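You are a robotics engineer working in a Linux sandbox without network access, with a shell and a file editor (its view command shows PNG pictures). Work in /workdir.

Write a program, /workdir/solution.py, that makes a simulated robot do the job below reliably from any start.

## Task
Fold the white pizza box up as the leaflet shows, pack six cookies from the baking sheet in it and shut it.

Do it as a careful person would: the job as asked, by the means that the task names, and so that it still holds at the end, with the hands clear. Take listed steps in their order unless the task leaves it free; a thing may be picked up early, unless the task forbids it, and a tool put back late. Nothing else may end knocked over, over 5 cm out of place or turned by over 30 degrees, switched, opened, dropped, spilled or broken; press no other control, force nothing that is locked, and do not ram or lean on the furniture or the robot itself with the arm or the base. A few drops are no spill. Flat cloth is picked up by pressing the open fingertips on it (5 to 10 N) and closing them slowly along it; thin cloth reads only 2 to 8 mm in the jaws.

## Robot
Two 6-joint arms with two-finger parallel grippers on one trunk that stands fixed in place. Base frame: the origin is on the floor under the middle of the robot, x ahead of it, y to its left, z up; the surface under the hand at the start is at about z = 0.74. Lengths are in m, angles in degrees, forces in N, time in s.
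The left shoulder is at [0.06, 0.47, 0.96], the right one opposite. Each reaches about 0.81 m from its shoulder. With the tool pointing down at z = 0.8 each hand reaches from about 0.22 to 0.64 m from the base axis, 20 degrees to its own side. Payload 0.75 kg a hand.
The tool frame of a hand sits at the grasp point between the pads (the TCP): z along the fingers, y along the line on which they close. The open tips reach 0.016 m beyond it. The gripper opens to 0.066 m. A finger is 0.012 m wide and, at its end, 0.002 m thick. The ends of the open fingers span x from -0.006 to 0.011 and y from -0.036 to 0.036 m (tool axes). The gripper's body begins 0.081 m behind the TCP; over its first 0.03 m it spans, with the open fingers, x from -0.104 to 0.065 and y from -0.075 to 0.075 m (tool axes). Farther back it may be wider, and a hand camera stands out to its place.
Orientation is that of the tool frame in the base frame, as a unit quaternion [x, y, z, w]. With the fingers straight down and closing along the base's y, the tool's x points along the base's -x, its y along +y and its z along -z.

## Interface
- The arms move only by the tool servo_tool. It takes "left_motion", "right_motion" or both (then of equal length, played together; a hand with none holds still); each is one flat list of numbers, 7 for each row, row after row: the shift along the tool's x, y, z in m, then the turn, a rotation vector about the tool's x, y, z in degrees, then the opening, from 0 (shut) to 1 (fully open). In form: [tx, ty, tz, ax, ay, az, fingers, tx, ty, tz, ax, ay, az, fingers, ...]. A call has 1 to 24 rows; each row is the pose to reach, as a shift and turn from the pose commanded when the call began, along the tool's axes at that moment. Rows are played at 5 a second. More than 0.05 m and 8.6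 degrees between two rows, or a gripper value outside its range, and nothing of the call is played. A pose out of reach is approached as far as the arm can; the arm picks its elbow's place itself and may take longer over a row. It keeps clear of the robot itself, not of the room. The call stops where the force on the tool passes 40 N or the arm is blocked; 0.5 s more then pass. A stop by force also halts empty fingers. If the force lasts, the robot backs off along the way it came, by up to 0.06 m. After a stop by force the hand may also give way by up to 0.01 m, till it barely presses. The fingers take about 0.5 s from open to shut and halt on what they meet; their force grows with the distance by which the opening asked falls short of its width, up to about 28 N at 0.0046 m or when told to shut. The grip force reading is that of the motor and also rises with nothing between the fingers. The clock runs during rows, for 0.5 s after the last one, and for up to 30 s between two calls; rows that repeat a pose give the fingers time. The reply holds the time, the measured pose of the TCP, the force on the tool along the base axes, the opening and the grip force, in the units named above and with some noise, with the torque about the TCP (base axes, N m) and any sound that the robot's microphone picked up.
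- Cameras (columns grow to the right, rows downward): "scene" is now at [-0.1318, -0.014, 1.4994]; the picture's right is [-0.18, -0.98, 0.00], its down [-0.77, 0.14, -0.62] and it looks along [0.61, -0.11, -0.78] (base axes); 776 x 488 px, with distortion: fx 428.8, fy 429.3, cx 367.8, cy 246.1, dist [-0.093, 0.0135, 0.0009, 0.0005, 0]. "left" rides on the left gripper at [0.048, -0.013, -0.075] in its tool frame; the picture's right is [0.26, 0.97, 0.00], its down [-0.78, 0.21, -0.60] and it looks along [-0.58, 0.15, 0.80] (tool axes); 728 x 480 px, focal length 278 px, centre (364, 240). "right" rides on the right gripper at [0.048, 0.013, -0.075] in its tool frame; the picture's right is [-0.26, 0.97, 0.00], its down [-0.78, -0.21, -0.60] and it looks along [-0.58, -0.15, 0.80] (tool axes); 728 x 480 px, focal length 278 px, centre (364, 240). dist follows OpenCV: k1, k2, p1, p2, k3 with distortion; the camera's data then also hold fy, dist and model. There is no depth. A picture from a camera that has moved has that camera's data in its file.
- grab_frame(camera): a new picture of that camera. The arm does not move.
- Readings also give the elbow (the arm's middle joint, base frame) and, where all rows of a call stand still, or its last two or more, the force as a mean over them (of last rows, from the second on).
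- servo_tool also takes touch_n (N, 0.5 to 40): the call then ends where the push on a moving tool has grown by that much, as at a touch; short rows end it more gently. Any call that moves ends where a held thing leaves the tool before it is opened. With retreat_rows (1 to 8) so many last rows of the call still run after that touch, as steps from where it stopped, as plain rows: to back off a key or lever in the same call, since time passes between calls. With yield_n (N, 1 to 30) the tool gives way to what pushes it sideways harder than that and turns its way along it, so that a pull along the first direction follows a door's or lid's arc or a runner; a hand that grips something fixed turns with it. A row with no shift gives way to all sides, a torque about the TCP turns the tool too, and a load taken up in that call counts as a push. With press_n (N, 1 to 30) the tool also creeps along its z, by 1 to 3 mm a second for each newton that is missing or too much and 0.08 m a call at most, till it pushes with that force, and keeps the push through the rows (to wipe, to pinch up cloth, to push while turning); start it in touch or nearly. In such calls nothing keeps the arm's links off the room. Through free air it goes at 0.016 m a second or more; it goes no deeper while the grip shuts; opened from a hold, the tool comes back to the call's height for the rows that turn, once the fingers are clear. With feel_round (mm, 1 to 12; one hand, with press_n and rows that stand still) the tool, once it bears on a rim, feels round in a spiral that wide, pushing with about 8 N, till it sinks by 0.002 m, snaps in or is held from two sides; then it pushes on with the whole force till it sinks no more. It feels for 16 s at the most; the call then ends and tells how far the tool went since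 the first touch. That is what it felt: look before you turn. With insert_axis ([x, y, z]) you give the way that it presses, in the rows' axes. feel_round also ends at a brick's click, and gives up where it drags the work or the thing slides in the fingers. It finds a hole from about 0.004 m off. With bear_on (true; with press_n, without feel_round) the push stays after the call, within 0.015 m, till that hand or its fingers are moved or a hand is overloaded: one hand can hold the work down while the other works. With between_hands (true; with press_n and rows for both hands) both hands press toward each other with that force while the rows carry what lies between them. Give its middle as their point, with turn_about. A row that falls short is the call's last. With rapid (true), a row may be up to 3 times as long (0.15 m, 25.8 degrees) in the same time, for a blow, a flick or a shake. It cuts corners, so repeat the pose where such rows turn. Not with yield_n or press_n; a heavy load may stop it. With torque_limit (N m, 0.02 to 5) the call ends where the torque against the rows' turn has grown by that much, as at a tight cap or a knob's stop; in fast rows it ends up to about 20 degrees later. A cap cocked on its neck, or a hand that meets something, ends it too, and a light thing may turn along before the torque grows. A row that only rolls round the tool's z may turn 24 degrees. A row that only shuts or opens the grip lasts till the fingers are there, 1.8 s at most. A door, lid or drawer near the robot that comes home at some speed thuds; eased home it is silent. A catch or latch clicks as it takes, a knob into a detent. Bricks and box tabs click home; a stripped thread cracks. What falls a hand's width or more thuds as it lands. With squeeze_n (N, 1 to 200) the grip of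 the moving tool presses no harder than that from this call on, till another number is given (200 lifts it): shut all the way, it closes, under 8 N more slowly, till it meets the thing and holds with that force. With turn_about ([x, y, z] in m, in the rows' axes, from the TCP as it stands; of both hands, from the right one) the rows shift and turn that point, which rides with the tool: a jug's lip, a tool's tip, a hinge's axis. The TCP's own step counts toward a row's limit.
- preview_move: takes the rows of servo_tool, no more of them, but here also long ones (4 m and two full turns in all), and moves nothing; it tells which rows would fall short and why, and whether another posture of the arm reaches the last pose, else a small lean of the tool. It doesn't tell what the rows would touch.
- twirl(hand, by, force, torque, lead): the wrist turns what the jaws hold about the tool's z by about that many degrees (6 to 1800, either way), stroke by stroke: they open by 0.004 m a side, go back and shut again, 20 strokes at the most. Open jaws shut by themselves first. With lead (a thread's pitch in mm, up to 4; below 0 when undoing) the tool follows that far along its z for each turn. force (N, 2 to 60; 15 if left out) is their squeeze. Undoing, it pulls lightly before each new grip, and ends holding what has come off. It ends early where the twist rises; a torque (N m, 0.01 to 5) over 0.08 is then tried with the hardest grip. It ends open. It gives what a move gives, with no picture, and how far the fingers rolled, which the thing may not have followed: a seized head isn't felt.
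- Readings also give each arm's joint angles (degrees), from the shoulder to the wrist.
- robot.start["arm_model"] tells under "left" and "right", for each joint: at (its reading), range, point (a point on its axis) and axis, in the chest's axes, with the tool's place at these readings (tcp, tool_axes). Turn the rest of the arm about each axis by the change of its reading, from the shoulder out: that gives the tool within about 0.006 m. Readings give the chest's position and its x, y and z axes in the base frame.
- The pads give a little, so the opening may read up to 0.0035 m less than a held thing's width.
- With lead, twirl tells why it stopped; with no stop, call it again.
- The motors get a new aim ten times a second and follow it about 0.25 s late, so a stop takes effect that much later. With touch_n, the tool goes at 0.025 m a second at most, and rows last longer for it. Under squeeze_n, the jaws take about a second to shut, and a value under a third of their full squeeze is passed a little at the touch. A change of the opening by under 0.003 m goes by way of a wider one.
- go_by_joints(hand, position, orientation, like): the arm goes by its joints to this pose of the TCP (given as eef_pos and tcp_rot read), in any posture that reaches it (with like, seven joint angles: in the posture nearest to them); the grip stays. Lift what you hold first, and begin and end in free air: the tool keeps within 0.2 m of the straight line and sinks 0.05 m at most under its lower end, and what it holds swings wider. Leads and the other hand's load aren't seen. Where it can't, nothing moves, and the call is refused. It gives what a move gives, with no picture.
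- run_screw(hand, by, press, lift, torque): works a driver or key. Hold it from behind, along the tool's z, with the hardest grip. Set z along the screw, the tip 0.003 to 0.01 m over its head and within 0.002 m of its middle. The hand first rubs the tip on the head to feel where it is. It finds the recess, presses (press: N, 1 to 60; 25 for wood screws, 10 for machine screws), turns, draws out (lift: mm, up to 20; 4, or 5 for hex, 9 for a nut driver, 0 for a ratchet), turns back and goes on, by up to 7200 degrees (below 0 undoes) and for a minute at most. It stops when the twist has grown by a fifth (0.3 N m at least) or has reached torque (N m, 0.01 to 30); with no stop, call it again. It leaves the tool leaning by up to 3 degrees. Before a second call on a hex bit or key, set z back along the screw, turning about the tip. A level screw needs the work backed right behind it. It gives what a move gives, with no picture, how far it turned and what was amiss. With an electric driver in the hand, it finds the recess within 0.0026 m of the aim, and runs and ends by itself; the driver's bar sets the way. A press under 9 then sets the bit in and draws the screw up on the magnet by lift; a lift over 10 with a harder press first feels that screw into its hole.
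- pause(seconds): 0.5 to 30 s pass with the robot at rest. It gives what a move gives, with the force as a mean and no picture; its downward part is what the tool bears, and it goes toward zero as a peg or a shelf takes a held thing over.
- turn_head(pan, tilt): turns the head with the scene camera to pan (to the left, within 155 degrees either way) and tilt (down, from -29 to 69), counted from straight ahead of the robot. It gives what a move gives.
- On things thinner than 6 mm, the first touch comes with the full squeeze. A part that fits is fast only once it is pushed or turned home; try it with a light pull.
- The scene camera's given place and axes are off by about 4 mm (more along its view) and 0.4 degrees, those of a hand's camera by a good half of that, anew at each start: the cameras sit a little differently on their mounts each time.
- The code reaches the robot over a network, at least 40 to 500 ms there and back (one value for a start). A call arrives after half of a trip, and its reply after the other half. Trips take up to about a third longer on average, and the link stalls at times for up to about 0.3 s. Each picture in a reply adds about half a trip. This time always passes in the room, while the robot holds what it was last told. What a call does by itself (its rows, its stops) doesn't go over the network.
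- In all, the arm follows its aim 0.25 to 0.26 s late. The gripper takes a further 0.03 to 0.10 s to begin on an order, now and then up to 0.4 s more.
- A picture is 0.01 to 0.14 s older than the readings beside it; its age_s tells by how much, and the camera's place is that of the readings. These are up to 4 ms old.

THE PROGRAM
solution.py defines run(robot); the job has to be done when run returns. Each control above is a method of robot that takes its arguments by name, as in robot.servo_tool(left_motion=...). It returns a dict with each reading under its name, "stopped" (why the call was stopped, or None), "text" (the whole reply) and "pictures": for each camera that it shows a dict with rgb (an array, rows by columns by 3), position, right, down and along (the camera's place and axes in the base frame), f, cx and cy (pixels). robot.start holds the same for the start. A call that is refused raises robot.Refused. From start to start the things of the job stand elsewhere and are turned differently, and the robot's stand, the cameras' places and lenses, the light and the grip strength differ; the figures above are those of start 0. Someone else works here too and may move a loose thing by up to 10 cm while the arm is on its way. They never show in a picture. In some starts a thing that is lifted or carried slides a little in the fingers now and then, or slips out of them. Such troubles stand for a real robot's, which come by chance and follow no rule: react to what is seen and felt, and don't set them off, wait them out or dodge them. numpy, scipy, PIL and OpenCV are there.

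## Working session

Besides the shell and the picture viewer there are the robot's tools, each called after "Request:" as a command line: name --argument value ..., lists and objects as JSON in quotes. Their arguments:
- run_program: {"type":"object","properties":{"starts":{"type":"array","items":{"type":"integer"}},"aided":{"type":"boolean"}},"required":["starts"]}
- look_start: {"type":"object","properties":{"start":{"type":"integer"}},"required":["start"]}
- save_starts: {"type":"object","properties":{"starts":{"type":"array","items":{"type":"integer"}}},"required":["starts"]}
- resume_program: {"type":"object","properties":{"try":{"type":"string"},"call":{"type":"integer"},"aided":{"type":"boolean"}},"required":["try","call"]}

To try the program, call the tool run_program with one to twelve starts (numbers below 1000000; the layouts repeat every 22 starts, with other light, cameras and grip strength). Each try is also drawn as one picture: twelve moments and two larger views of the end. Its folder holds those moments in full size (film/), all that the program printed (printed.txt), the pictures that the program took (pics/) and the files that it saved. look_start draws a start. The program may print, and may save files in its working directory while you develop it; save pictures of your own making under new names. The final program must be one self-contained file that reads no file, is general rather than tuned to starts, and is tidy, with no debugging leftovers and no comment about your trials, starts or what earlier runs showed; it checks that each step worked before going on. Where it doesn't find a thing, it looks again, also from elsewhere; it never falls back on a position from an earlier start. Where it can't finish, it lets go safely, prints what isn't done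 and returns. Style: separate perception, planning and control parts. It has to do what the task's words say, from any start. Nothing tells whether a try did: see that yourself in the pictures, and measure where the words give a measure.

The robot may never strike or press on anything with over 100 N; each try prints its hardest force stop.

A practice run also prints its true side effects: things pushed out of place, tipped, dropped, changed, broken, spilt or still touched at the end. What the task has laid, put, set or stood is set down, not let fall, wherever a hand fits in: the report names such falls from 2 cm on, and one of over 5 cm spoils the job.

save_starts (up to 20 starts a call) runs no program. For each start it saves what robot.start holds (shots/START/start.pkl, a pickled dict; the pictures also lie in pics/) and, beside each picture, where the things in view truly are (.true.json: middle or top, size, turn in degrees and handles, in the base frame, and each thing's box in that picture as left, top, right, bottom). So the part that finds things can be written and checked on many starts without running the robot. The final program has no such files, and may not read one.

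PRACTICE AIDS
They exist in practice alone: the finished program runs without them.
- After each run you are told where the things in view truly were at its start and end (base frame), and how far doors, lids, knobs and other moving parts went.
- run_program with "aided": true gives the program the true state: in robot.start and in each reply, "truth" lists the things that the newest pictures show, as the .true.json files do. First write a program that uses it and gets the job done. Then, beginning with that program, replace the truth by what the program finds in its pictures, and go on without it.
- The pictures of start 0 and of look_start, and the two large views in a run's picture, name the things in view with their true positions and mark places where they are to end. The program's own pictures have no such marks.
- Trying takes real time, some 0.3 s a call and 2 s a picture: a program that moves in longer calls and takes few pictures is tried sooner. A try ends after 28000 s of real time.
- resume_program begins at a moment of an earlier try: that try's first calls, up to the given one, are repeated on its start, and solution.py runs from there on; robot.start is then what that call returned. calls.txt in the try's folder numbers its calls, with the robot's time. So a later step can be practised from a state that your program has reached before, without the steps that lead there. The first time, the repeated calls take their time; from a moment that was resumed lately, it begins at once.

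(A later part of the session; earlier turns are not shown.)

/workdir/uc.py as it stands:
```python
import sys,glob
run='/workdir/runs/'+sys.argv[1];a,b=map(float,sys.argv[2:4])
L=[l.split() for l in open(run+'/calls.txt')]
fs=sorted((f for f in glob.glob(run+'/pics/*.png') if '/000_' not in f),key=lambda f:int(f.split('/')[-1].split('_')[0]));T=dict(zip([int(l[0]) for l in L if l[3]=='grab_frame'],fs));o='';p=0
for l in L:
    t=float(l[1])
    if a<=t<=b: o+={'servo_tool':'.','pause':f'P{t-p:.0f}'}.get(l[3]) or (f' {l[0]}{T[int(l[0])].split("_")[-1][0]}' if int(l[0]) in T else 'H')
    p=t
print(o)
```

View /workdir/v/a.png

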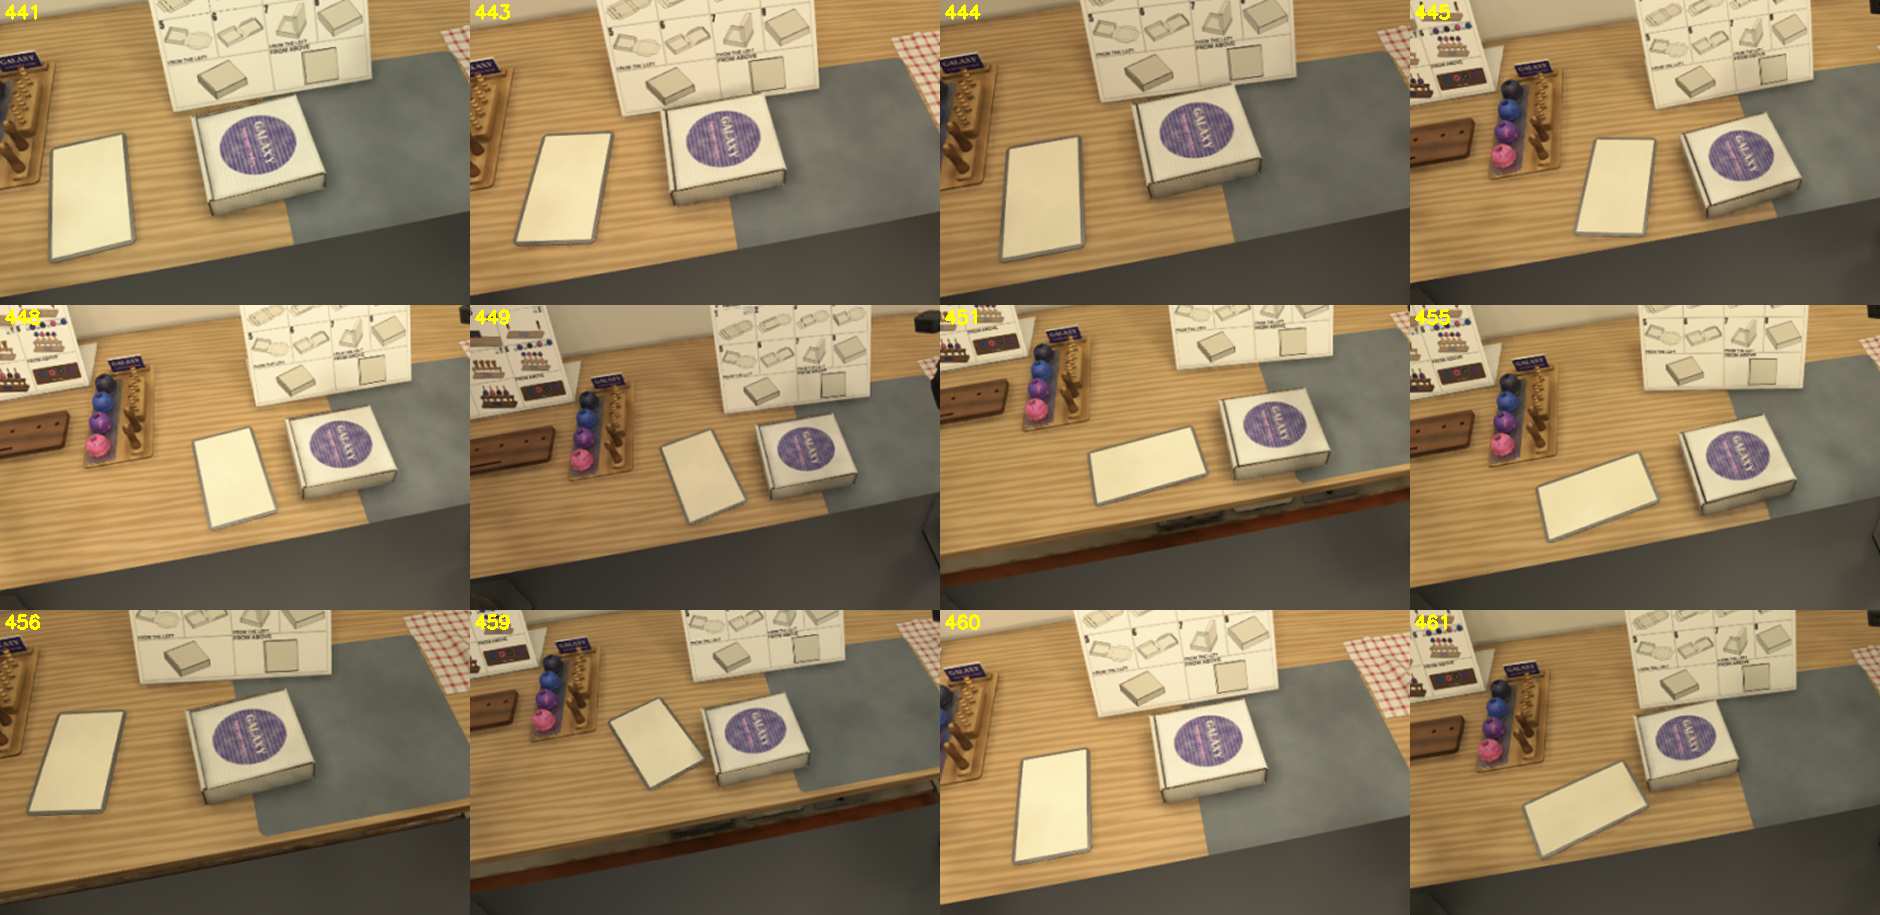

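Request:
run_program --starts '[440,442,446,447,450,452,453,454,457,458,551,553]'

```text
start 440: the program ran to its end; ended at 1305 s after 702 calls; force stops 1, the hardest at 40 N; side effects: none; picture: runs/073_start440/film.png
truly, at the start (base frame, m): white pizza box middle [0.443, -0.223, 0.741], turned -161.0 degrees; cookie middle [0.407, 0.16, 0.753], turned -161.0 degrees; white pizza box inside top [0.443, -0.225, 0.743], turned -161.0 degrees; cookie middle [0.338, 0.068, 0.753], turned 149.0 degrees; cookie middle [0.489, 0.172, 0.753], turned -61.0 degrees; cookie middle [0.501, 0.093, 0.753], turned -11.0 degrees; cookie middle [0.419, 0.081, 0.753], turned -111.0 degrees; cookie middle [0.326, 0.148, 0.753], turned 99.0 degrees; baking sheet middle [0.413, 0.12, 0.742], turned -81.0 degrees; white pizza box right front ear middle [0.288, -0.142, 0.741], turned to -0.0 degrees (shut 90.0, open 0.0); white pizza box inner wall middle [0.385, -0.053, 0.741], turned to 0.0 degrees (shut 90.0, open 0.0); white pizza box wall top middle [0.393, -0.078, 0.741], turned to -0.0 degrees (shut 90.0, open 0.0); white pizza box front wall middle [0.402, -0.104, 0.741], turned to -0.0 degrees (shut 90.0, open 0.0); stand pillar middle [0.566, 0.302, 0.789], turned -90.0 degrees; white pizza box right side middle [0.329, -0.262, 0.741], turned to 0.0 degrees (shut 90.0, open 0.0); white pizza box left front ear middle [0.516, -0.064, 0.741], turned to -0.0 degrees (shut 90.0, open 0.0)
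truly, at the end (base frame, m): pink ice cream ball middle [0.576, 0.39, 0.771], turned -20.0 degrees; stand pillar middle [0.566, 0.302, 0.789], turned -90.0 degrees; purple t-shirt middle [0.389, -0.757, 0.771]; white pizza box back wall middle [0.449, -0.183, 0.766], turned to 89.2 degrees (shut 90.0, open 0.0); stand pillar middle [0.618, 0.302, 0.789], turned -90.0 degrees; purple ice cream ball middle [0.646, 0.39, 0.771], turned 120.0 degrees; white pizza box right lid wing middle [0.353, -0.088, 0.767], turned to 91.3 degrees (shut 90.0, open 0.0); white pizza box right side middle [0.348, -0.085, 0.766], turned to 89.5 degrees (shut 90.0, open 0.0)
truly, parts that move: white pizza box right front ear turns from 90 (shut) to 0 (open) degrees: -0 at the start, -3.9 to 148 on the way, 89.6 at the end; white pizza box inner wall turns from 90 (shut) to 0 (open) degrees: 0 at the start, 0 to 110.6 on the way, 86.9 at the end; white pizza box wall top turns from 90 (shut) to 0 (open) degrees: -0 at the start, -0 to 92.8 on the way, 92.3 at the end; white pizza box front wall turns from 90 (shut) to 0 (open) degrees: -0 at the start, -0.3 to 90.6 on the way, 89.4 at the end; white pizza box right side turns from 90 (shut) to 0 (open) degrees: 0 at the start, 0 to 137.2 on the way, 89.5 at the end; white pizza box left front ear turns from 90 (shut) to 0 (open) degrees: -0 at the start, -4.5 to 151.3 on the way, 89.6 at the end; white pizza box right back ear turns from 90 (shut) to 0 (open) degrees: 0 at the start, -1.1 to 163.1 on the way, 90.1 at the end; white pizza box right lid wing turns from 90 (shut) to 0 (open) degrees: 0 at the start, 0 to 164.4 on the way, 91.3 at the end
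folding the left wing up: it has bent no farther
Done: the box is folded, packed with six cookies and shut.

start 442: the program ran to its end; ended at 1563 s after 775 calls; force stops 0; side effects: none; picture: runs/073_start442/film.png
truly, at the start (base frame, m): white pizza box middle [0.307, -0.201, 0.741], turned 152.0 degrees; cookie middle [0.506, 0.218, 0.753], turned -34.0 degrees; white pizza box inside top [0.307, -0.202, 0.743], turned 152.0 degrees; cookie middle [0.425, 0.21, 0.753], turned 66.0 degrees; cookie middle [0.515, 0.139, 0.753], turned -84.0 degrees; cookie middle [0.433, 0.13, 0.753], turned 16.0 degrees; cookie middle [0.343, 0.201, 0.753], turned 166.0 degrees; cookie middle [0.352, 0.122, 0.753], turned 116.0 degrees; stand pillar middle [0.466, 0.352, 0.789], turned -90.0 degrees; white pizza box right front ear middle [0.261, -0.031, 0.741], turned to 0.0 degrees (shut 90.0, open 0.0); stand pillar middle [0.518, 0.352, 0.789], turned -90.0 degrees; white pizza box front wall middle [0.367, -0.09, 0.741], turned to -0.0 degrees (shut 90.0, open 0.0); white pizza box wall top middle [0.38, -0.066, 0.741], turned to -0.0 degrees (shut 90.0, open 0.0); white pizza box inner wall middle [0.393, -0.042, 0.741], turned to 0.0 degrees (shut 90.0, open 0.0); baking sheet middle [0.429, 0.17, 0.742], turned 96.0 degrees; white pizza box right side middle [0.201, -0.144, 0.741], turned to 0.0 degrees (shut 90.0, open 0.0)
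truly, at the end (base frame, m): stand pillar middle [0.466, 0.352, 0.789], turned -90.0 degrees; pink ice cream ball middle [0.476, 0.44, 0.771], turned -20.0 degrees; stand pillar middle [0.518, 0.352, 0.789], turned -90.0 degrees; purple t-shirt middle [0.289, -0.707, 0.771]; purple ice cream ball middle [0.546, 0.44, 0.771], turned 120.0 degrees; wafer roll middle [0.566, 0.352, 0.783], turned -90.0 degrees; wafer roll middle [0.602, 0.352, 0.783], turned -90.0 degrees; blue ice cream ball middle [0.616, 0.44, 0.771], turned -90.0 degrees; topping board middle [0.601, 0.4, 0.755], turned -90.0 degrees; baking sheet middle [0.429, 0.17, 0.742], turned 96.0 degrees; wafer roll middle [0.638, 0.352, 0.783], turned -90.0 degrees; white pizza box back wall middle [0.428, -0.133, 0.766], turned to 87.4 degrees (shut 90.0, open 0.0); checked dishcloth middle [0.551, -0.7, 0.742]; cone stand base middle [0.566, 0.705, 0.749], turned -90.0 degrees
truly, parts that move: white pizza box right front ear turns from 90 (shut) to 0 (open) degrees: 0 at the start, -2.5 to 146.3 on the way, 89.6 at the end; white pizza box front wall turns from 90 (shut) to 0 (open) degrees: -0 at the start, -0.1 to 90.6 on the way, 89.4 at the end; white pizza box wall top turns from 90 (shut) to 0 (open) degrees: -0 at the start, -0 to 96.6 on the way, 93.8 at the end; white pizza box inner wall turns from 90 (shut) to 0 (open) degrees: 0 at the start, 0 to 110.1 on the way, 85.4 at the end; white pizza box right side turns from 90 (shut) to 0 (open) degrees: 0 at the start, 0 to 136.2 on the way, 89.9 at the end; white pizza box left lid wing turns from 90 (shut) to 0 (open) degrees: 0 at the start, 0 to 163.7 on the way, 94.8 at the end; white pizza box left back ear turns from 90 (shut) to 0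 (open) degrees: 0 at the start, -3.1 to 163.2 on the way, 90 at the end; white pizza box lid turns from 90 (shut) to 0 (open) degrees: -0 at the start, -1.2 to 93.3 on the way, 93.1 at the end
Done: the box is folded, packed with six cookies and shut.

start 446: the program ran to its end; ended at 1381 s after 844 calls; force stops 3, the hardest at 40 N; side effects: none; picture: runs/073_start446/film.png
truly, at the start (base frame, m): white pizza box middle [0.374, -0.221, 0.741], turned 175.0 degrees; cookie middle [0.397, 0.12, 0.753], turned -47.0 degrees; white pizza box inside top [0.374, -0.223, 0.743], turned 175.0 degrees; cookie middle [0.32, 0.142, 0.753], turned -97.0 degrees; cookie middle [0.343, 0.221, 0.753], turned 3.0 degrees; cookie middle [0.297, 0.064, 0.753], turned 163.0 degrees; cookie middle [0.373, 0.041, 0.753], turned -147.0 degrees; cookie middle [0.42, 0.198, 0.753], turned 53.0 degrees; white pizza box front wall middle [0.386, -0.096, 0.741], turned to -0.0 degrees (shut 90.0, open 0.0); white pizza box wall top middle [0.388, -0.068, 0.741], turned to -0.0 degrees (shut 90.0, open 0.0); white pizza box inner wall middle [0.391, -0.042, 0.741], turned to 0.0 degrees (shut 90.0, open 0.0); white pizza box right front ear middle [0.266, -0.083, 0.741], turned to -0.0 degrees (shut 90.0, open 0.0); baking sheet middle [0.358, 0.131, 0.742], turned -17.0 degrees; white pizza box right side middle [0.254, -0.21, 0.741], turned to 0.0 degrees (shut 90.0, open 0.0); white pizza box left front ear middle [0.506, -0.105, 0.741], turned to -0.0 degrees (shut 90.0, open 0.0); white pizza box left side middle [0.495, -0.232, 0.741], turned to 0.0 degrees (shut 90.0, open 0.0)
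truly, at the end (base frame, m): white pizza box middle [0.444, -0.113, 0.741], turned -178.0 degrees; pink ice cream ball middle [0.526, 0.34, 0.771], turned -20.0 degrees; stand pillar middle [0.516, 0.252, 0.789], turned -90.0 degrees; white pizza box back wall middle [0.448, -0.215, 0.766], turned to 88.6 degrees (shut 90.0, open 0.0); purple ice cream ball middle [0.596, 0.34, 0.771], turned 120.0 degrees; stand pillar middle [0.568, 0.252, 0.789], turned -90.0 degrees; white pizza box right lid wing middle [0.352, -0.12, 0.767], turned to 90.7 degrees (shut 90.0, open 0.0); white pizza box right side middle [0.347, -0.117, 0.766], turned to 89.5 degrees (shut 90.0, open 0.0); purple t-shirt middle [0.339, -0.807, 0.771]; baking sheet middle [0.361, 0.131, 0.742], turned -16.0 degrees; white pizza box lid middle [0.444, -0.119, 0.786], turned to 93.4 degrees (shut 90.0, open 0.0); cone stand base middle [0.616, 0.605, 0.749], turned -90.0 degrees; wafer roll middle [0.616, 0.252, 0.783], turned -90.0 degrees
truly, parts that move: white pizza box front wall turns from 90 (shut) to 0 (open) degrees: -0 at the start, -0.3 to 90.6 on the way, 89.4 at the end; white pizza box wall top turns from 90 (shut) to 0 (open) degrees: -0 at the start, -0 to 95 on the way, 90.4 at the end; white pizza box inner wall turns from 90 (shut) to 0 (open) degrees: 0 at the start, 0 to 110.3 on the way, 88.8 at the end; white pizza box right front ear turns from 90 (shut) to 0 (open) degrees: -0 at the start, -4.6 to 147 on the way, 89.6 at the end; white pizza box right side turns from 90 (shut) to 0 (open) degrees: 0 at the start, 0 to 137.6 on the way, 89.5 at the end; white pizza box left front ear turns from 90 (shut) to 0 (open) degrees: -0 at the start, -4.8 to 150.2 on the way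, 89.6 at the end; white pizza box left side turns from 90 (shut) to 0 (open) degrees: 0 at the start, 0 to 137.7 on the way, 89.5 at the end; white pizza box right lid wing turns from 90 (shut) to 0 (open) degrees: 0 at the start, 0 to 161.8 on the way, 90.7 at the end
folding the right side up: stopped in row 3 (right hand): the force on the tool passed its limit at 40 N (the readings are from after the stop); the commanded pose is now the measured one
folding the left wing up: it has bent no farther
packing six cookies: the cookie is not between the fingers
packing six cookies: stopped in row 7 (right hand): the held thing left the tool; the commanded pose is now the measured one
Done: the box is folded, packed with six cookies and shut.

start 447: the program ran to its end; ended at 1313 s after 758 calls; force stops 0; side effects: none; picture: runs/073_start447/film.png
truly, at the start (base frame, m): white pizza box middle [0.468, -0.193, 0.741], turned 178.0 degrees; cookie middle [0.363, 0.145, 0.753], turned 140.0 degrees; white pizza box inside top [0.467, -0.194, 0.743], turned 178.0 degrees; cookie middle [0.446, 0.225, 0.753], turned -170.0 degrees; cookie middle [0.527, 0.145, 0.753], turned -20.0 degrees; cookie middle [0.528, 0.225, 0.753], turned -70.0 degrees; cookie middle [0.364, 0.225, 0.753], turned 90.0 degrees; cookie middle [0.445, 0.145, 0.753], turned -120.0 degrees; baking sheet middle [0.445, 0.185, 0.742], turned -90.0 degrees; white pizza box right front ear middle [0.351, -0.061, 0.741], turned to -0.0 degrees (shut 90.0, open 0.0); stand pillar middle [0.616, 0.302, 0.789], turned -90.0 degrees; white pizza box right side middle [0.347, -0.188, 0.741], turned to 0.0 degrees (shut 90.0, open 0.0); stand pillar middle [0.668, 0.302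, 0.789], turned -90.0 degrees; white pizza box front wall middle [0.472, -0.067, 0.741], turned to -0.0 degrees (shut 90.0, open 0.0); pink ice cream ball middle [0.626, 0.39, 0.771], turned -20.0 degrees; white pizza box wall top middle [0.473, -0.039, 0.741], turned to -0.0 degrees (shut 90.0, open 0.0)
truly, at the end (base frame, m): white pizza box middle [0.467, -0.076, 0.741], turned -180.0 degrees; purple t-shirt middle [0.439, -0.757, 0.771]; baking sheet middle [0.445, 0.185, 0.742], turned -90.0 degrees; white pizza box back wall middle [0.467, -0.179, 0.766], turned to 87.5 degrees (shut 90.0, open 0.0); pink ice cream ball middle [0.626, 0.39, 0.771], turned -20.0 degrees; stand pillar middle [0.616, 0.302, 0.789], turned -90.0 degrees
truly, parts that move: white pizza box right front ear turns from 90 (shut) to 0 (open) degrees: -0 at the start, -0.5 to 144.1 on the way, 89.6 at the end; white pizza box right side turns from 90 (shut) to 0 (open) degrees: 0 at the start, 0 to 134.1 on the way, 89.6 at the end; white pizza box front wall turns from 90 (shut) to 0 (open) degrees: -0 at the start, -0.3 to 90.6 on the way, 89.4 at the end; white pizza box wall top turns from 90 (shut) to 0 (open) degrees: -0 at the start, -0.4 to 94 on the way, 91 at the end; white pizza box inner wall turns from 90 (shut) to 0 (open) degrees: 0 at the start, 0 to 122.8 on the way, 88.2 at the end; white pizza box right back ear turns from 90 (shut) to 0 (open) degrees: 0 at the start, -0.2 to 161.8 on the way, 89.4 at the end; white pizza box right lid wing turns from 90 (shut) to 0 (open) degrees: 0 at the start, 0 to 162.6 on the way, 90.4 at the end; white pizza box lid turns from 90 (shut) to 0 (open) degrees: 0 at the start, -1.2 to 94.5 on the way, 94.4 at the end
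packing six cookies: stopped in row 8 (right hand): the held thing left the tool; the commanded pose is now the measured one
Done: the box is folded, packed with six cookies and shut.

start 450: the program ran to its end; ended at 1295 s after 717 calls; force stops 1, the hardest at 40 N; side effects: none; picture: runs/073_start450/film.png
truly, at the start (base frame, m): white pizza box middle [0.413, -0.247, 0.741], turned 149.0 degrees; cookie middle [0.528, 0.15, 0.753], turned -70.0 degrees; white pizza box inside top [0.412, -0.248, 0.743], turned 149.0 degrees; cookie middle [0.446, 0.07, 0.753], turned -120.0 degrees; cookie middle [0.364, 0.15, 0.753], turned 90.0 degrees; cookie middle [0.364, 0.07, 0.753], turned 140.0 degrees; cookie middle [0.446, 0.15, 0.753], turned -170.0 degrees; cookie middle [0.528, 0.07, 0.753], turned -20.0 degrees; baking sheet middle [0.446, 0.11, 0.742], turned -90.0 degrees; white pizza box right side middle [0.31, -0.185, 0.741], turned to 0.0 degrees (shut 90.0, open 0.0); white pizza box right front ear middle [0.375, -0.076, 0.741], turned to 0.0 degrees (shut 90.0, open 0.0); stand pillar middle [0.566, 0.302, 0.789], turned -90.0 degrees; white pizza box right back ear middle [0.246, -0.293, 0.741], turned to 0.0 degrees (shut 90.0, open 0.0); white pizza box front wall middle [0.478, -0.139, 0.741], turned to -0.0 degrees (shut 90.0, open 0.0); white pizza box wall top middle [0.492, -0.115, 0.741], turned to -0.0 degrees (shut 90.0, open 0.0); white pizza box inner wall middle [0.505, -0.092, 0.741], turned to 0.0 degrees (shut 90.0, open 0.0)
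truly, at the end (base frame, m): pink ice cream ball middle [0.576, 0.39, 0.771], turned -20.0 degrees; stand pillar middle [0.566, 0.302, 0.789], turned -90.0 degrees; white pizza box back wall middle [0.45, -0.193, 0.766], turned to 87.5 degrees (shut 90.0, open 0.0); purple t-shirt middle [0.389, -0.757, 0.771]; stand pillar middle [0.618, 0.302, 0.789], turned -90.0 degrees; purple ice cream ball middle [0.646, 0.39, 0.771], turned 120.0 degrees; white pizza box right lid wing middle [0.356, -0.096, 0.769], turned to 90.0 degrees (shut 90.0, open 0.0); white pizza box right side middle [0.352, -0.092, 0.766], turned to 89.6 degrees (shut 90.0, open 0.0); white pizza box lid middle [0.448, -0.097, 0.788], turned to 93.6 degrees (shut 90.0, open 0.0)
truly, parts that move: white pizza box right side turns from 90 (shut) to 0 (open) degrees: 0 at the start, 0 to 137.2 on the way, 89.6 at the end; white pizza box right front ear turns from 90 (shut) to 0 (open) degrees: 0 at the start, -4 to 146 on the way, 89.6 at the end; white pizza box right back ear turns from 90 (shut) to 0 (open) degrees: 0 at the start, -4.1 to 163.3 on the way, 90 at the end; white pizza box front wall turns from 90 (shut) to 0 (open) degrees: -0 at the start, -0.2 to 90.6 on the way, 89.4 at the end; white pizza box wall top turns from 90 (shut) to 0 (open) degrees: -0 at the start, -0 to 94.3 on the way, 93.2 at the end; white pizza box inner wall turns from 90 (shut) to 0 (open) degrees: 0 at the start, 0 to 111.3 on the way, 86 at the end; white pizza box lid turns from 90 (shut) to 0 (open) degrees: -0 at the start, -1.2 to 93.6 on the way, 93.6 at the end; white pizza box left lid wing turns from 90 (shut) to 0 (open) degrees: 0 at the start, 0 to 163.5 on the way, 94.8 at the end
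Done: the box is folded, packed with six cookies and shut.

start 452: the program ran to its end; ended at 1184 s after 683 calls; force stops 0; side effects: none; picture: runs/073_start452/film.png
truly, at the start (base frame, m): white pizza box middle [0.399, -0.096, 0.741], turned -178.0 degrees; cookie middle [0.349, 0.362, 0.753], turned 68.0 degrees; white pizza box inside top [0.399, -0.097, 0.743], turned -178.0 degrees; cookie middle [0.375, 0.284, 0.753], turned 168.0 degrees; cookie middle [0.425, 0.387, 0.753], turned 18.0 degrees; cookie middle [0.401, 0.207, 0.753], turned -92.0 degrees; cookie middle [0.451, 0.31, 0.753], turned 118.0 degrees; cookie middle [0.477, 0.232, 0.753], turned -142.0 degrees; white pizza box right front ear middle [0.274, 0.028, 0.741], turned to -0.0 degrees (shut 90.0, open 0.0); white pizza box front wall middle [0.395, 0.03, 0.741], turned to -0.0 degrees (shut 90.0, open 0.0); white pizza box wall top middle [0.394, 0.057, 0.741], turned to -0.0 degrees (shut 90.0, open 0.0); white pizza box inner wall middle [0.393, 0.084, 0.741], turned to 0.0 degrees (shut 90.0, open 0.0); white pizza box right side middle [0.278, -0.099, 0.741], turned to 0.0 degrees (shut 90.0, open 0.0); baking sheet middle [0.413, 0.297, 0.742], turned -162.0 degrees; stand pillar middle [0.566, 0.402, 0.789], turned -90.0 degrees; white pizza box left front ear middle [0.515, 0.035, 0.741], turned to -0.0 degrees (shut 90.0, open 0.0)
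truly, at the end (base frame, m): purple t-shirt middle [0.389, -0.657, 0.771]; baking sheet middle [0.413, 0.297, 0.742], turned -162.0 degrees; stand pillar middle [0.566, 0.402, 0.789], turned -90.0 degrees; pink ice cream ball middle [0.576, 0.49, 0.771], turned -20.0 degrees; stand pillar middle [0.618, 0.402, 0.789], turned -90.0 degrees; white pizza box back wall middle [0.43, -0.144, 0.766], turned to 87.5 degrees (shut 90.0, open 0.0); purple ice cream ball middle [0.646, 0.49, 0.771], turned 120.0 degrees; wafer roll middle [0.666, 0.402, 0.783], turned -90.0 degrees
truly, parts that move: white pizza box right front ear turns from 90 (shut) to 0 (open) degrees: -0 at the start, -4.9 to 144.7 on the way, 89.6 at the end; white pizza box front wall turns from 90 (shut) to 0 (open) degrees: -0 at the start, -0.1 to 90.6 on the way, 89.4 at the end; white pizza box wall top turns from 90 (shut) to 0 (open) degrees: -0 at the start, -0 to 94.3 on the way, 93.6 at the end; white pizza box inner wall turns from 90 (shut) to 0 (open) degrees: 0 at the start, 0 to 110.2 on the way, 85.6 at the end; white pizza box right side turns from 90 (shut) to 0 (open) degrees: 0 at the start, 0 to 137.8 on the way, 89.6 at the end; white pizza box left front ear turns from 90 (shut) to 0 (open) degrees: -0 at the start, -6.8 to 134.9 on the way, 89.6 at the end; white pizza box right back ear turns from 90 (shut) to 0 (open) degrees: 0 at the start, -5.1 to 161.9 on the way, 90 at the end; white pizza box left side turns from 90 (shut) to 0 (open) degrees: 0 at the start, 0 to 139 on the way, 90.6 at the end
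Done: the box is folded, packed with six cookies and shut.

start 453: the program ran to its end; ended at 1304 s after 712 calls; force stops 0; side effects: none; picture: runs/073_start453/film.png
truly, at the start (base frame, m): white pizza box middle [0.356, -0.199, 0.741], turned -148.0 degrees; cookie middle [0.478, 0.12, 0.753], turned -20.0 degrees; white pizza box inside top [0.357, -0.201, 0.743], turned -148.0 degrees; cookie middle [0.478, 0.2, 0.753], turned -70.0 degrees; cookie middle [0.396, 0.2, 0.753], turned -170.0 degrees; cookie middle [0.314, 0.12, 0.753], turned 140.0 degrees; cookie middle [0.314, 0.2, 0.753], turned 90.0 degrees; cookie middle [0.396, 0.12, 0.753], turned -120.0 degrees; white pizza box left side middle [0.459, -0.136, 0.741], turned to 0.0 degrees (shut 90.0, open 0.0); white pizza box left front ear middle [0.392, -0.027, 0.741], turned to -0.0 degrees (shut 90.0, open 0.0); white pizza box front wall middle [0.29, -0.092, 0.741], turned to -0.0 degrees (shut 90.0, open 0.0); white pizza box wall top middle [0.276, -0.069, 0.741], turned to 0.0 degrees (shut 90.0, open 0.0); baking sheet middle [0.396, 0.16, 0.742], turned -90.0 degrees; white pizza box inner wall middle [0.262, -0.046, 0.741], turned to 0.0 degrees (shut 90.0, open 0.0); white pizza box left back ear middle [0.525, -0.242, 0.741], turned to 0.0 degrees (shut 90.0, open 0.0); white pizza box back wall middle [0.423, -0.306, 0.741], turned to -0.0 degrees (shut 90.0, open 0.0)
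truly, at the end (base frame, m): stand pillar middle [0.516, 0.352, 0.789], turned -90.0 degrees; pink ice cream ball middle [0.526, 0.44, 0.771], turned -20.0 degrees; purple t-shirt middle [0.339, -0.707, 0.771]; stand pillar middle [0.568, 0.352, 0.789], turned -90.0 degrees; purple ice cream ball middle [0.596, 0.44, 0.771], turned 120.0 degrees; wafer roll middle [0.616, 0.352, 0.783], turned -90.0 degrees; baking sheet middle [0.396, 0.16, 0.742], turned -90.0 degrees; wafer roll middle [0.652, 0.352, 0.783], turned -90.0 degrees; white pizza box back wall middle [0.45, -0.134, 0.766], turned to 87.4 degrees (shut 90.0, open 0.0); blue ice cream ball middle [0.666, 0.44, 0.771], turned -90.0 degrees; topping board middle [0.651, 0.4, 0.755], turned -90.0 degrees
truly, parts that move: white pizza box left side turns from 90 (shut) to 0 (open) degrees: 0 at the start, 0 to 134.2 on the way, 89.6 at the end; white pizza box left front ear turns from 90 (shut) to 0 (open) degrees: -0 at the start, -1.1 to 146.1 on the way, 89.6 at the end; white pizza box front wall turns from 90 (shut) to 0 (open) degrees: -0 at the start, -0.4 to 90.6 on the way, 89.4 at the end; white pizza box wall top turns from 90 (shut) to 0 (open) degrees: 0 at the start, 0 to 97 on the way, 93.4 at the end; white pizza box inner wall turns from 90 (shut) to 0 (open) degrees: 0 at the start, 0 to 110.3 on the way, 85.8 at the end; white pizza box left back ear turns from 90 (shut) to 0 (open) degrees: 0 at the start, 0 to 160.2 on the way, 89.5 at the end; white pizza box back wall turns from 90 (shut) to 0 (open) degrees: -0 at the start, -2.2 to 90.5 on the way, 87.4 at the end; white pizza box right side turns from 90 (shut) to 0 (open) degrees: 0 at the start, 0 to 138.4 on the way, 89.6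 at the end
Done: the box is folded, packed with six cookies and shut.

start 454: the program ran to its end; ended at 1572 s after 800 calls; force stops 1, the hardest at 42 N; side effects: none; picture: runs/073_start454/film.png
truly, at the start (base frame, m): white pizza box middle [0.366, -0.183, 0.741], turned 149.0 degrees; cookie middle [0.462, 0.171, 0.753], turned -24.0 degrees; white pizza box inside top [0.365, -0.185, 0.743], turned 149.0 degrees; cookie middle [0.304, 0.261, 0.753], turned 86.0 degrees; cookie middle [0.467, 0.251, 0.753], turned -74.0 degrees; cookie middle [0.38, 0.176, 0.753], turned -124.0 degrees; cookie middle [0.298, 0.182, 0.753], turned 136.0 degrees; cookie middle [0.386, 0.256, 0.753], turned -174.0 degrees; stand pillar middle [0.516, 0.352, 0.789], turned -90.0 degrees; stand pillar middle [0.568, 0.352, 0.789], turned -90.0 degrees; wafer roll middle [0.616, 0.352, 0.783], turned -90.0 degrees; pink ice cream ball middle [0.526, 0.44, 0.771], turned -20.0 degrees; baking sheet middle [0.383, 0.216, 0.742], turned -94.0 degrees; wafer roll middle [0.652, 0.352, 0.783], turned -90.0 degrees; white pizza box right front ear middle [0.33, -0.011, 0.741], turned to 0.0 degrees (shut 90.0, open 0.0); purple ice cream ball middle [0.596, 0.44, 0.771], turned 120.0 degrees
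truly, at the end (base frame, m): stand pillar middle [0.516, 0.352, 0.789], turned -90.0 degrees; pink ice cream ball middle [0.526, 0.44, 0.771], turned -20.0 degrees; purple t-shirt middle [0.339, -0.707, 0.771]; stand pillar middle [0.568, 0.352, 0.789], turned -90.0 degrees; baking sheet middle [0.383, 0.216, 0.742], turned -94.0 degrees; purple ice cream ball middle [0.596, 0.44, 0.771], turned 120.0 degrees; wafer roll middle [0.616, 0.352, 0.783], turned -90.0 degrees; wafer roll middle [0.652, 0.352, 0.783], turned -90.0 degrees; white pizza box back wall middle [0.462, -0.14, 0.766], turned to 89.4 degrees (shut 90.0, open 0.0); blue ice cream ball middle [0.666, 0.44, 0.771], turned -90.0 degrees; topping board middle [0.651, 0.4, 0.755], turned -90.0 degrees
truly, parts that move: white pizza box right front ear turns from 90 (shut) to 0 (open) degrees: 0 at the start, -4.5 to 145.8 on the way, 89.6 at the end; white pizza box front wall turns from 90 (shut) to 0 (open) degrees: -0 at the start, -1 to 90.6 on the way, 89.5 at the end; white pizza box wall top turns from 90 (shut) to 0 (open) degrees: -0 at the start, -0 to 81.2 on the way, 79.3 at the end; white pizza box inner wall turns from 90 (shut) to 0 (open) degrees: 0 at the start, 0 to 111.3 on the way, 99.7 at the end; white pizza box right side turns from 90 (shut) to 0 (open) degrees: 0 at the start, 0 to 137.6 on the way, 89.4 at the end; white pizza box left front ear turns from 90 (shut) to 0 (open) degrees: -0 at the start, -3.7 to 145.4 on the way, 89.6 at the end; white pizza box left lid wing turns from 90 (shut) to 0 (open) degrees: 0 at the start, 0 to 164.5 on the way, 95.5 at the end; white pizza box lid turns from 90 (shut) to 0 (open) degrees: -0 at the start, -1.4 to 92.6 on the way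, 92.6 at the end
packing six cookies: the cookie is not where it was
Done: the box is folded, packed with six cookies and shut.

start 457: the program ran to its end; ended at 1155 s after 684 calls; force stops 1, the hardest at 40 N; side effects: cookie broken; picture: runs/073_start457/film.png
truly, at the start (base frame, m): white pizza box middle [0.361, -0.142, 0.741], turned 168.0 degrees; cookie middle [0.332, 0.128, 0.753], turned 124.0 degrees; white pizza box inside top [0.361, -0.144, 0.743], turned 168.0 degrees; cookie middle [0.392, 0.225, 0.753], turned 74.0 degrees; cookie middle [0.313, 0.205, 0.753], turned 174.0 degrees; cookie middle [0.491, 0.167, 0.753], turned -76.0 degrees; cookie middle [0.472, 0.244, 0.753], turned -26.0 degrees; cookie middle [0.412, 0.147, 0.753], turned 24.0 degrees; white pizza box front wall middle [0.386, -0.019, 0.741], turned to -0.0 degrees (shut 90.0, open 0.0); white pizza box wall top middle [0.392, 0.008, 0.741], turned to -0.0 degrees (shut 90.0, open 0.0); white pizza box right front ear middle [0.269, 0.007, 0.741], turned to -0.0 degrees (shut 90.0, open 0.0); white pizza box inner wall middle [0.397, 0.034, 0.741], turned to 0.0 degrees (shut 90.0, open 0.0); white pizza box right side middle [0.243, -0.118, 0.741], turned to 0.0 degrees (shut 90.0, open 0.0); white pizza box left front ear middle [0.505, -0.041, 0.741], turned to -0.0 degrees (shut 90.0, open 0.0); baking sheet middle [0.402, 0.186, 0.742], turned 104.0 degrees; stand pillar middle [0.466, 0.352, 0.789], turned -90.0 degrees
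truly, at the end (base frame, m): white pizza box middle [0.435, -0.026, 0.741], turned -180.0 degrees; cookie middle [0.486, -0.055, 0.752], turned 16.0 degrees; white pizza box inside top [0.435, -0.028, 0.743], turned -180.0 degrees; cookie middle [0.382, -0.057, 0.752], turned -55.0 degrees; cookie middle [0.431, -0.079, 0.752], turned 164.0 degrees; cookie middle [0.435, -0.021, 0.752], turned 58.0 degrees; cookie middle [0.488, 0.01, 0.752], turned -44.0 degrees; cookie middle [-8.65, 4.8, -59.991], turned 129.0 degrees; white pizza box lid flap middle [0.436, -0.373, 0.761], turned to 77.2 degrees (shut 90.0, open 0.0); stand pillar middle [0.466, 0.352, 0.789], turned -90.0 degrees; pink ice cream ball middle [0.476, 0.44, 0.771], turned -20.0 degrees; white pizza box right lid wing middle [0.345, -0.276, 0.76], turned to 94.3 degrees (shut 90.0, open 0.0); stand pillar middle [0.518, 0.352, 0.789], turned -90.0 degrees; purple t-shirt middle [0.289, -0.707, 0.771]; purple ice cream ball middle [0.546, 0.44, 0.771], turned 120.0 degrees; white pizza box lid middle [0.436, -0.272, 0.742], turned to -0.0 degrees (shut 90.0, open 0.0)
truly, parts that move: white pizza box front wall turns from 90 (shut) to 0 (open) degrees: -0 at the start, -0.2 to 90.6 on the way, 89.4 at the end; white pizza box wall top turns from 90 (shut) to 0 (open) degrees: -0 at the start, -0 to 97.1 on the way, 94.2 at the end; white pizza box right front ear turns from 90 (shut) to 0 (open) degrees: -0 at the start, -4.9 to 147.3 on the way, 89.6 at the end; white pizza box inner wall turns from 90 (shut) to 0 (open) degrees: 0 at the start, -0.1 to 110.4 on the way, 84.9 at the end; white pizza box right side turns from 90 (shut) to 0 (open) degrees: 0 at the start, 0 to 137.8 on the way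, 89.7 at the end; white pizza box left front ear turns from 90 (shut) to 0 (open) degrees: -0 at the start, -4.6 to 145.6 on the way, 89.6 at the end; white pizza box lid flap turns from 90 (shut) to 0 (open) degrees: 0 at the start, 0 to 149.8 on the way, 77.2 at the end; white pizza box lid turns from 90 (shut) to 0 (open) degrees: 0 at the start, -0.5 to 0.5 on the way, -0 at the end
packing six cookies: the cookie is not between the fingers
packing six cookies: no cookie or no room for one can be seen
packing six cookies: no cookie or no room for one can be seen
packing six cookies: no cookie or no room for one can be seen
packing six cookies: no cookie or no room for one can be seen
packing six cookies: no cookie or no room for one can be seen
packing six cookies: no cookie or no room for one can be seen
packing six cookies: no cookie or no room for one can be seen
packing six cookies: no cookie or no room for one can be seen
packing six cookies: no cookie or no room for one can be seen
packing six cookies: no cookie or no room for one can be seen
packing six cookies: no cookie or no room for one can be seen
packing six cookies: no cookie or no room for one can be seen
packing six cookies: no cookie or no room for one can be seen
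packing six cookies: no cookie or no room for one can be seen
Gave up at: packing six cookies. Not done: packing six cookies, shutting the lid.

start 458: the program ran to its end; ended at 1406 s after 770 calls; force stops 1, the hardest at 40 N; side effects: none; picture: runs/073_start458/film.png
truly, at the start (base frame, m): white pizza box middle [0.31, -0.148, 0.741], turned 178.0 degrees; cookie middle [0.536, 0.124, 0.753], turned -96.0 degrees; white pizza box inside top [0.31, -0.15, 0.743], turned 178.0 degrees; cookie middle [0.463, 0.212, 0.753], turned 54.0 degrees; cookie middle [0.381, 0.22, 0.753], turned 154.0 degrees; cookie middle [0.544, 0.204, 0.753], turned -46.0 degrees; cookie middle [0.455, 0.133, 0.753], turned 4.0 degrees; cookie middle [0.373, 0.141, 0.753], turned 104.0 degrees; stand pillar middle [0.466, 0.352, 0.789], turned -90.0 degrees; stand pillar middle [0.518, 0.352, 0.789], turned -90.0 degrees; white pizza box front wall middle [0.314, -0.022, 0.741], turned to -0.0 degrees (shut 90.0, open 0.0); white pizza box wall top middle [0.314, 0.005, 0.741], turned to -0.0 degrees (shut 90.0, open 0.0); white pizza box right front ear middle [0.193, -0.017, 0.741], turned to -0.0 degrees (shut 90.0, open 0.0); white pizza box inner wall middle [0.315, 0.032, 0.741], turned to 0.0 degrees (shut 90.0, open 0.0); wafer roll middle [0.566, 0.352, 0.783], turned -90.0 degrees; white pizza box right side middle [0.189, -0.144, 0.741], turned to 0.0 degrees (shut 90.0, open 0.0)
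truly, at the end (base frame, m): stand pillar middle [0.466, 0.352, 0.789], turned -90.0 degrees; pink ice cream ball middle [0.476, 0.44, 0.771], turned -20.0 degrees; stand pillar middle [0.518, 0.352, 0.789], turned -90.0 degrees; purple t-shirt middle [0.289, -0.707, 0.771]; purple ice cream ball middle [0.546, 0.44, 0.771], turned 120.0 degrees; wafer roll middle [0.566, 0.352, 0.783], turned -90.0 degrees; wafer roll middle [0.602, 0.352, 0.783], turned -90.0 degrees; blue ice cream ball middle [0.616, 0.44, 0.771], turned -90.0 degrees; topping board middle [0.601, 0.4, 0.755], turned -90.0 degrees; wafer roll middle [0.638, 0.352, 0.783], turned -90.0 degrees; baking sheet middle [0.459, 0.172, 0.742], turned 84.0 degrees; white pizza box back wall middle [0.425, -0.127, 0.766], turned to 90.2 degrees (shut 90.0, open 0.0); checked dishcloth middle [0.551, -0.7, 0.742]
truly, parts that move: white pizza box front wall turns from 90 (shut) to 0 (open) degrees: -0 at the start, -0.1 to 90.6 on the way, 89.4 at the end; white pizza box wall top turns from 90 (shut) to 0 (open) degrees: -0 at the start, -0 to 90.9 on the way, 90.1 at the end; white pizza box right front ear turns from 90 (shut) to 0 (open) degrees: -0 at the start, -4.5 to 149.2 on the way, 89.6 at the end; white pizza box inner wall turns from 90 (shut) to 0 (open) degrees: 0 at the start, 0 to 110.9 on the way, 89 at the end; white pizza box right side turns from 90 (shut) to 0 (open) degrees: 0 at the start, 0 to 137.6 on the way, 89.4 at the end; white pizza box lid flap turns from 90 (shut) to 0 (open) degrees: 0 at the start, 0 to 123.6 on the way, 88.5 at the end; white pizza box lid turns from 90 (shut) to 0 (open) degrees: 0 at the start, -1.5 to 91.7 on the way, 91.7 at the end; white pizza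 box right lid wing turns from 90 (shut) to 0 (open) degrees: 0 at the start, 0 to 164.5 on the way, 91.5 at the end
Done: the box is folded, packed with six cookies and shut.

start 551: the program ran to its end; ended at 1164 s after 685 calls; force stops 0; side effects: none; picture: runs/073_start551/film.png
truly, at the start (base frame, m): white pizza box middle [0.322, -0.074, 0.741], turned 158.0 degrees; cookie middle [0.317, 0.225, 0.753], turned 114.0 degrees; white pizza box inside top [0.322, -0.076, 0.743], turned 158.0 degrees; cookie middle [0.481, 0.237, 0.753], turned -86.0 degrees; cookie middle [0.393, 0.311, 0.753], turned 64.0 degrees; cookie middle [0.475, 0.317, 0.753], turned -36.0 degrees; cookie middle [0.399, 0.231, 0.753], turned 14.0 degrees; cookie middle [0.311, 0.305, 0.753], turned 164.0 degrees; stand pillar middle [0.466, 0.402, 0.789], turned -90.0 degrees; pink ice cream ball middle [0.476, 0.49, 0.771], turned -20.0 degrees; stand pillar middle [0.518, 0.402, 0.789], turned -90.0 degrees; white pizza box right side middle [0.21, -0.029, 0.741], turned to 0.0 degrees (shut 90.0, open 0.0); white pizza box front wall middle [0.369, 0.043, 0.741], turned to -0.0 degrees (shut 90.0, open 0.0); white pizza box right front ear middle [0.258, 0.089, 0.741], turned to -0.0 degrees (shut 90.0, open 0.0); white pizza box wall top middle [0.379, 0.068, 0.741], turned to -0.0 degrees (shut 90.0, open 0.0); baking sheet middle [0.396, 0.271, 0.742], turned 94.0 degrees
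truly, at the end (base frame, m): stand pillar middle [0.466, 0.402, 0.789], turned -90.0 degrees; pink ice cream ball middle [0.476, 0.49, 0.771], turned -20.0 degrees; purple t-shirt middle [0.289, -0.657, 0.771]; stand pillar middle [0.518, 0.402, 0.789], turned -90.0 degrees; baking sheet middle [0.396, 0.271, 0.742], turned 94.0 degrees; purple ice cream ball middle [0.546, 0.49, 0.771], turned 120.0 degrees; wafer roll middle [0.566, 0.402, 0.783], turned -90.0 degrees; wafer roll middle [0.602, 0.402, 0.783], turned -90.0 degrees; blue ice cream ball middle [0.616, 0.49, 0.771], turned -90.0 degrees; topping board middle [0.601, 0.45, 0.755], turned -90.0 degrees; wafer roll middle [0.638, 0.402, 0.783], turned -90.0 degrees; checked dishcloth middle [0.551, -0.65, 0.742]; white pizza box back wall middle [0.444, -0.121, 0.766], turned to 87.4 degrees (shut 90.0, open 0.0); wafer roll middle [0.674, 0.402, 0.783], turned -90.0 degrees
truly, parts that move: white pizza box right side turns from 90 (shut) to 0 (open) degrees: 0 at the start, 0 to 137.7 on the way, 89.5 at the end; white pizza box front wall turns from 90 (shut) to 0 (open) degrees: -0 at the start, -0.9 to 90.6 on the way, 89.4 at the end; white pizza box right front ear turns from 90 (shut) to 0 (open) degrees: -0 at the start, -4.8 to 148.4 on the way, 89.6 at the end; white pizza box wall top turns from 90 (shut) to 0 (open) degrees: -0 at the start, -0 to 97.2 on the way, 92.2 at the end; white pizza box inner wall turns from 90 (shut) to 0 (open) degrees: 0 at the start, 0 to 110.2 on the way, 87 at the end; white pizza box left side turns from 90 (shut) to 0 (open) degrees: 0 at the start, 0 to 138.4 on the way, 89.5 at the end; white pizza box lid flap turns from 90 (shut) to 0 (open) degrees: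 0 at the start, 0 to 124.5 on the way, 87 at the end; white pizza box left lid wing turns from 90 (shut) to 0 (open) degrees: 0 at the start, 0 to 159.8 on the way, 92.5 at the end
packing six cookies: the cookie is not between the fingers
Done: the box is folded, packed with six cookies and shut.

start 553: the program ran to its end; ended at 1355 s after 724 calls; force stops 0; side effects: none; picture: runs/073_start553/film.png
truly, at the start (base frame, m): white pizza box middle [0.334, -0.065, 0.741], turned 143.0 degrees; cookie middle [0.42, 0.314, 0.753], turned 52.0 degrees; white pizza box inside top [0.333, -0.066, 0.743], turned 143.0 degrees; cookie middle [0.408, 0.234, 0.753], turned 1.0 degrees; cookie middle [0.339, 0.326, 0.753], turned 151.0 degrees; cookie middle [0.327, 0.247, 0.753], turned 102.0 degrees; cookie middle [0.501, 0.301, 0.753], turned -48.0 degrees; cookie middle [0.489, 0.222, 0.753], turned -98.0 degrees; white pizza box right side middle [0.238, 0.007, 0.741], turned to 0.0 degrees (shut 90.0, open 0.0); white pizza box right front ear middle [0.314, 0.109, 0.741], turned to 0.0 degrees (shut 90.0, open 0.0); white pizza box front wall middle [0.41, 0.036, 0.741], turned to -0.0 degrees (shut 90.0, open 0.0); white pizza box wall top middle [0.426, 0.058, 0.741], turned to -0.0 degrees (shut 90.0, open 0.0); stand pillar middle [0.466, 0.452, 0.789], turned -90.0 degrees; white pizza box inner wall middle [0.442, 0.079, 0.741], turned to 0.0 degrees (shut 90.0, open 0.0); baking sheet middle [0.414, 0.274, 0.742], turned 82.0 degrees; stand pillar middle [0.518, 0.452, 0.789], turned -90.0 degrees
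truly, at the end (base frame, m): purple t-shirt middle [0.289, -0.607, 0.771]; stand pillar middle [0.466, 0.452, 0.789], turned -90.0 degrees; pink ice cream ball middle [0.476, 0.54, 0.771], turned -20.0 degrees; stand pillar middle [0.518, 0.452, 0.789], turned -90.0 degrees; baking sheet middle [0.414, 0.274, 0.742], turned 82.0 degrees; wafer roll middle [0.566, 0.452, 0.783], turned -90.0 degrees; purple ice cream ball middle [0.546, 0.54, 0.771], turned 120.0 degrees; wafer roll middle [0.602, 0.452, 0.783], turned -90.0 degrees; checked dishcloth middle [0.551, -0.6, 0.742]; topping board middle [0.601, 0.5, 0.755], turned -90.0 degrees; blue ice cream ball middle [0.616, 0.54, 0.771], turned -90.0 degrees; wafer roll middle [0.638, 0.452, 0.783], turned -90.0 degrees; white pizza box back wall middle [0.435, -0.117, 0.766], turned to 87.4 degrees (shut 90.0, open 0.0); wafer roll middle [0.674, 0.452, 0.783], turned -90.0 degrees
truly, parts that move: white pizza box right side turns from 90 (shut) to 0 (open) degrees: 0 at the start, 0 to 138.1 on the way, 89.6 at the end; white pizza box right front ear turns from 90 (shut) to 0 (open) degrees: 0 at the start, -5.4 to 140.2 on the way, 89.6 at the end; white pizza box front wall turns from 90 (shut) to 0 (open) degrees: -0 at the start, -0.1 to 90.6 on the way, 89.4 at the end; white pizza box wall top turns from 90 (shut) to 0 (open) degrees: -0 at the start, -0 to 93.8 on the way, 92.9 at the end; white pizza box inner wall turns from 90 (shut) to 0 (open) degrees: 0 at the start, 0 to 110.6 on the way, 86.3 at the end; white pizza box back wall turns from 90 (shut) to 0 (open) degrees: -0 at the start, -6 to 90.5 on the way, 87.4 at the end; white pizza box left side turns from 90 (shut) to 0 (open) degrees: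 0 at the start, 0 to 140 on the way, 90.8 at the end; white pizza box left lid wing turns from 90 (shut) to 0 (open) degrees: 0 at the start, 0 to 165 on the way, 95.8 at the end
Done: the box is folded, packed with six cookies and shut.
```

```bash
cd /workdir && grep -n "# --- cookies" src/e_job.py; awk '/# --- cookies/,/# --- (the )?lid/' src/e_job.py | head -170; python3 uc.py 073_start457 880 1160 | cut -c1-1500
```

```text
477:    # --- cookies ---
    # --- cookies ---

    def packed(self):
        return [top for top in self.eyes.cookies if self.box.holds(top)]

    def pack(self):
        self.persist("placing the tray for packing", lambda: self.tray_placed, self.place_tray, 3)
        self.persist("packing six cookies", lambda: len(self.packed()) >= 6, self.pack_one, 20)

    def place_tray(self):
        self.arrange(lambda box: self.planner.packing_cost(box) + self.planner.closing_cost(box))
        self.tray_placed = True

    def take_stock(self):
        for arm in self.arms:
            self.park(arm)
        self.eyes.count_cookies(self.eyes.look().views[0])

    def pack_one(self):
        """Bring one cookie to the next free place, or to where the right hand can take it over from the left."""
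        self.take_stock()
        inside, slots = self.packed(), slot_tops(self.box)
        free = [slot for slot in slots if all(math.dist(slot, top) > 0.032 for top in inside)]
        loose = sorted((top for top in self.eyes.cookies if not self.box.holds(top)), key=lambda top: top[1])
        if len(inside) >= 6:
            return
        if not free or not loose:
            raise Setback("no cookie or no room for one can be seen")
        relayed = [top for top in inside if math.dist(top, slots[-1]) < 0.032]
        walls = tray_balls(self.box, [top for top in inside if math.dist(top, slots[-1]) >= 0.032])
        ways = [(0, self.left, loose[0], free[0]), (2, self.right, loose[0], free[0])]
        ways += [(-20, self.right, top, free[0]) for top in relayed] or [(12, self.left, loose[0], free[-1])]
        ways += [(10, self.left, loose[0], spot) for spot in self.vacated
                 if spot[1] < loose[0][1] - 0.02 and math.dist(spot, loose[0]) > 0.05]
        take, top, put, goal = self.planner.transfer(ways, walls)
        self.move_cookie(take, top, put, goal)
        if take.arm is self.right and take.cost < 8 and not self.box.holds(top):
            self.vacated.append(top)

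    def move_cookie(self, take, top, put, goal):
        arm = take.arm
        self.travel(arm, take.poses(top)[0]._replace(opening=OPEN))
        seen = self.eyes.cookies_near(self.eyes.hand_view(arm)[0], top, 0.07)
        if not seen or math.dist(seen[0], top) > 0.025:
            raise Setback("the cookie is not where it was")
        take = self.planner.within_reach(take, seen[0])
        above, grip = take.poses(seen[0])
        opening = 0.06 if self.box.holds(top) else OPEN
        arm.reach(shifted(grip, UP * 0.025, opening=opening))
        arm.reach(grip._replace(opening=opening))
        if not 0.045 < arm.shut(9, 0.04) < 0.053:
            raise Setback("the cookie is not between the fingers")
        try:
            self.deliver_cookie(put, goal + UP * COOKIE_RADIUS * abs(sin(put.option[0] - take.option[0])))
        except Setback as setback:
            if arm.opening < 0.044 < arm.width() and not isinstance(setback, Slipped):
                self.travel(arm, above._replace(opening=None))
                self.set_cookie_down(arm, above, grip)
            raise

    def deliver_cookie(self, put, top):
        """Carry the cookie over its place, and allow for where the box lies now and how the cookie sits in the jaws."""
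        arm, before, view = put.arm, self.box, None
        self.travel(arm, put.poses(top)[0]._replace(opening=None))
        with contextlib.suppress(Setback):
            view = self.eyes.look(arm).views[1]
        if arm.width() < 0.044:
            raise Setback("the cookie has slipped out of the fingers")
        if before.holds(top):
            top = self.box.at(*before.local(top))
        if math.dist(before.middle, self.box.middle) > 0.012:
            self.travel(arm, put.poses(top)[0]._replace(opening=None))
        elif view:
            held = top + arm.true_pose().tip - put.poses(top)[1].tip
            for seen in self.eyes.cookies_near(view, held, 0.045)[:1]:
                top = top - np.clip(seen - held, -6 * MM, 6 * MM)
        self.set_cookie_down(arm, *put.poses(top))

    def set_cookie_down(self, arm, *poses):
        above, down = (pose._replace(opening=None) for pose in poses)
        arm.move([above], hold=0)
        arm.reach(shifted(down, UP * 7 * MM), step=0.015)
        with contextlib.suppress(Stopped):
            arm.move([down], step=1.5 * MM, touch_n=6)
        here = arm.aim()
        arm.move([here._replace(opening=0.056)], hold=2)
        arm.move([shifted(here, UP * 0.065)], hold=0)

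    # --- lid ---
... 500s 501r....... 509s 510r....... 518s 519r. 521s 522r....P9.. 530s 531r. 533s 534r...P4. 540s 541r. 543s 544r..... 550s 551r. 553s. 555l...P1.... 564s 565s. 567l.....P1. 575s 576l....... 584s. 586l.....P1. 594s 595l....... 603s. 605l....P1. 612s 613l....... 621s. 623l....P1. 630s 631l....... 639s. 641l....P1. 648s 649l....... 657s 658s 659s 660s 661s 662s 663s 664s 665s 666s 667s 668s 669s 670s 671s 672s 673s 674s 675s 676s 677s 678s 679s 680s 681s 682s 683s 684s
```

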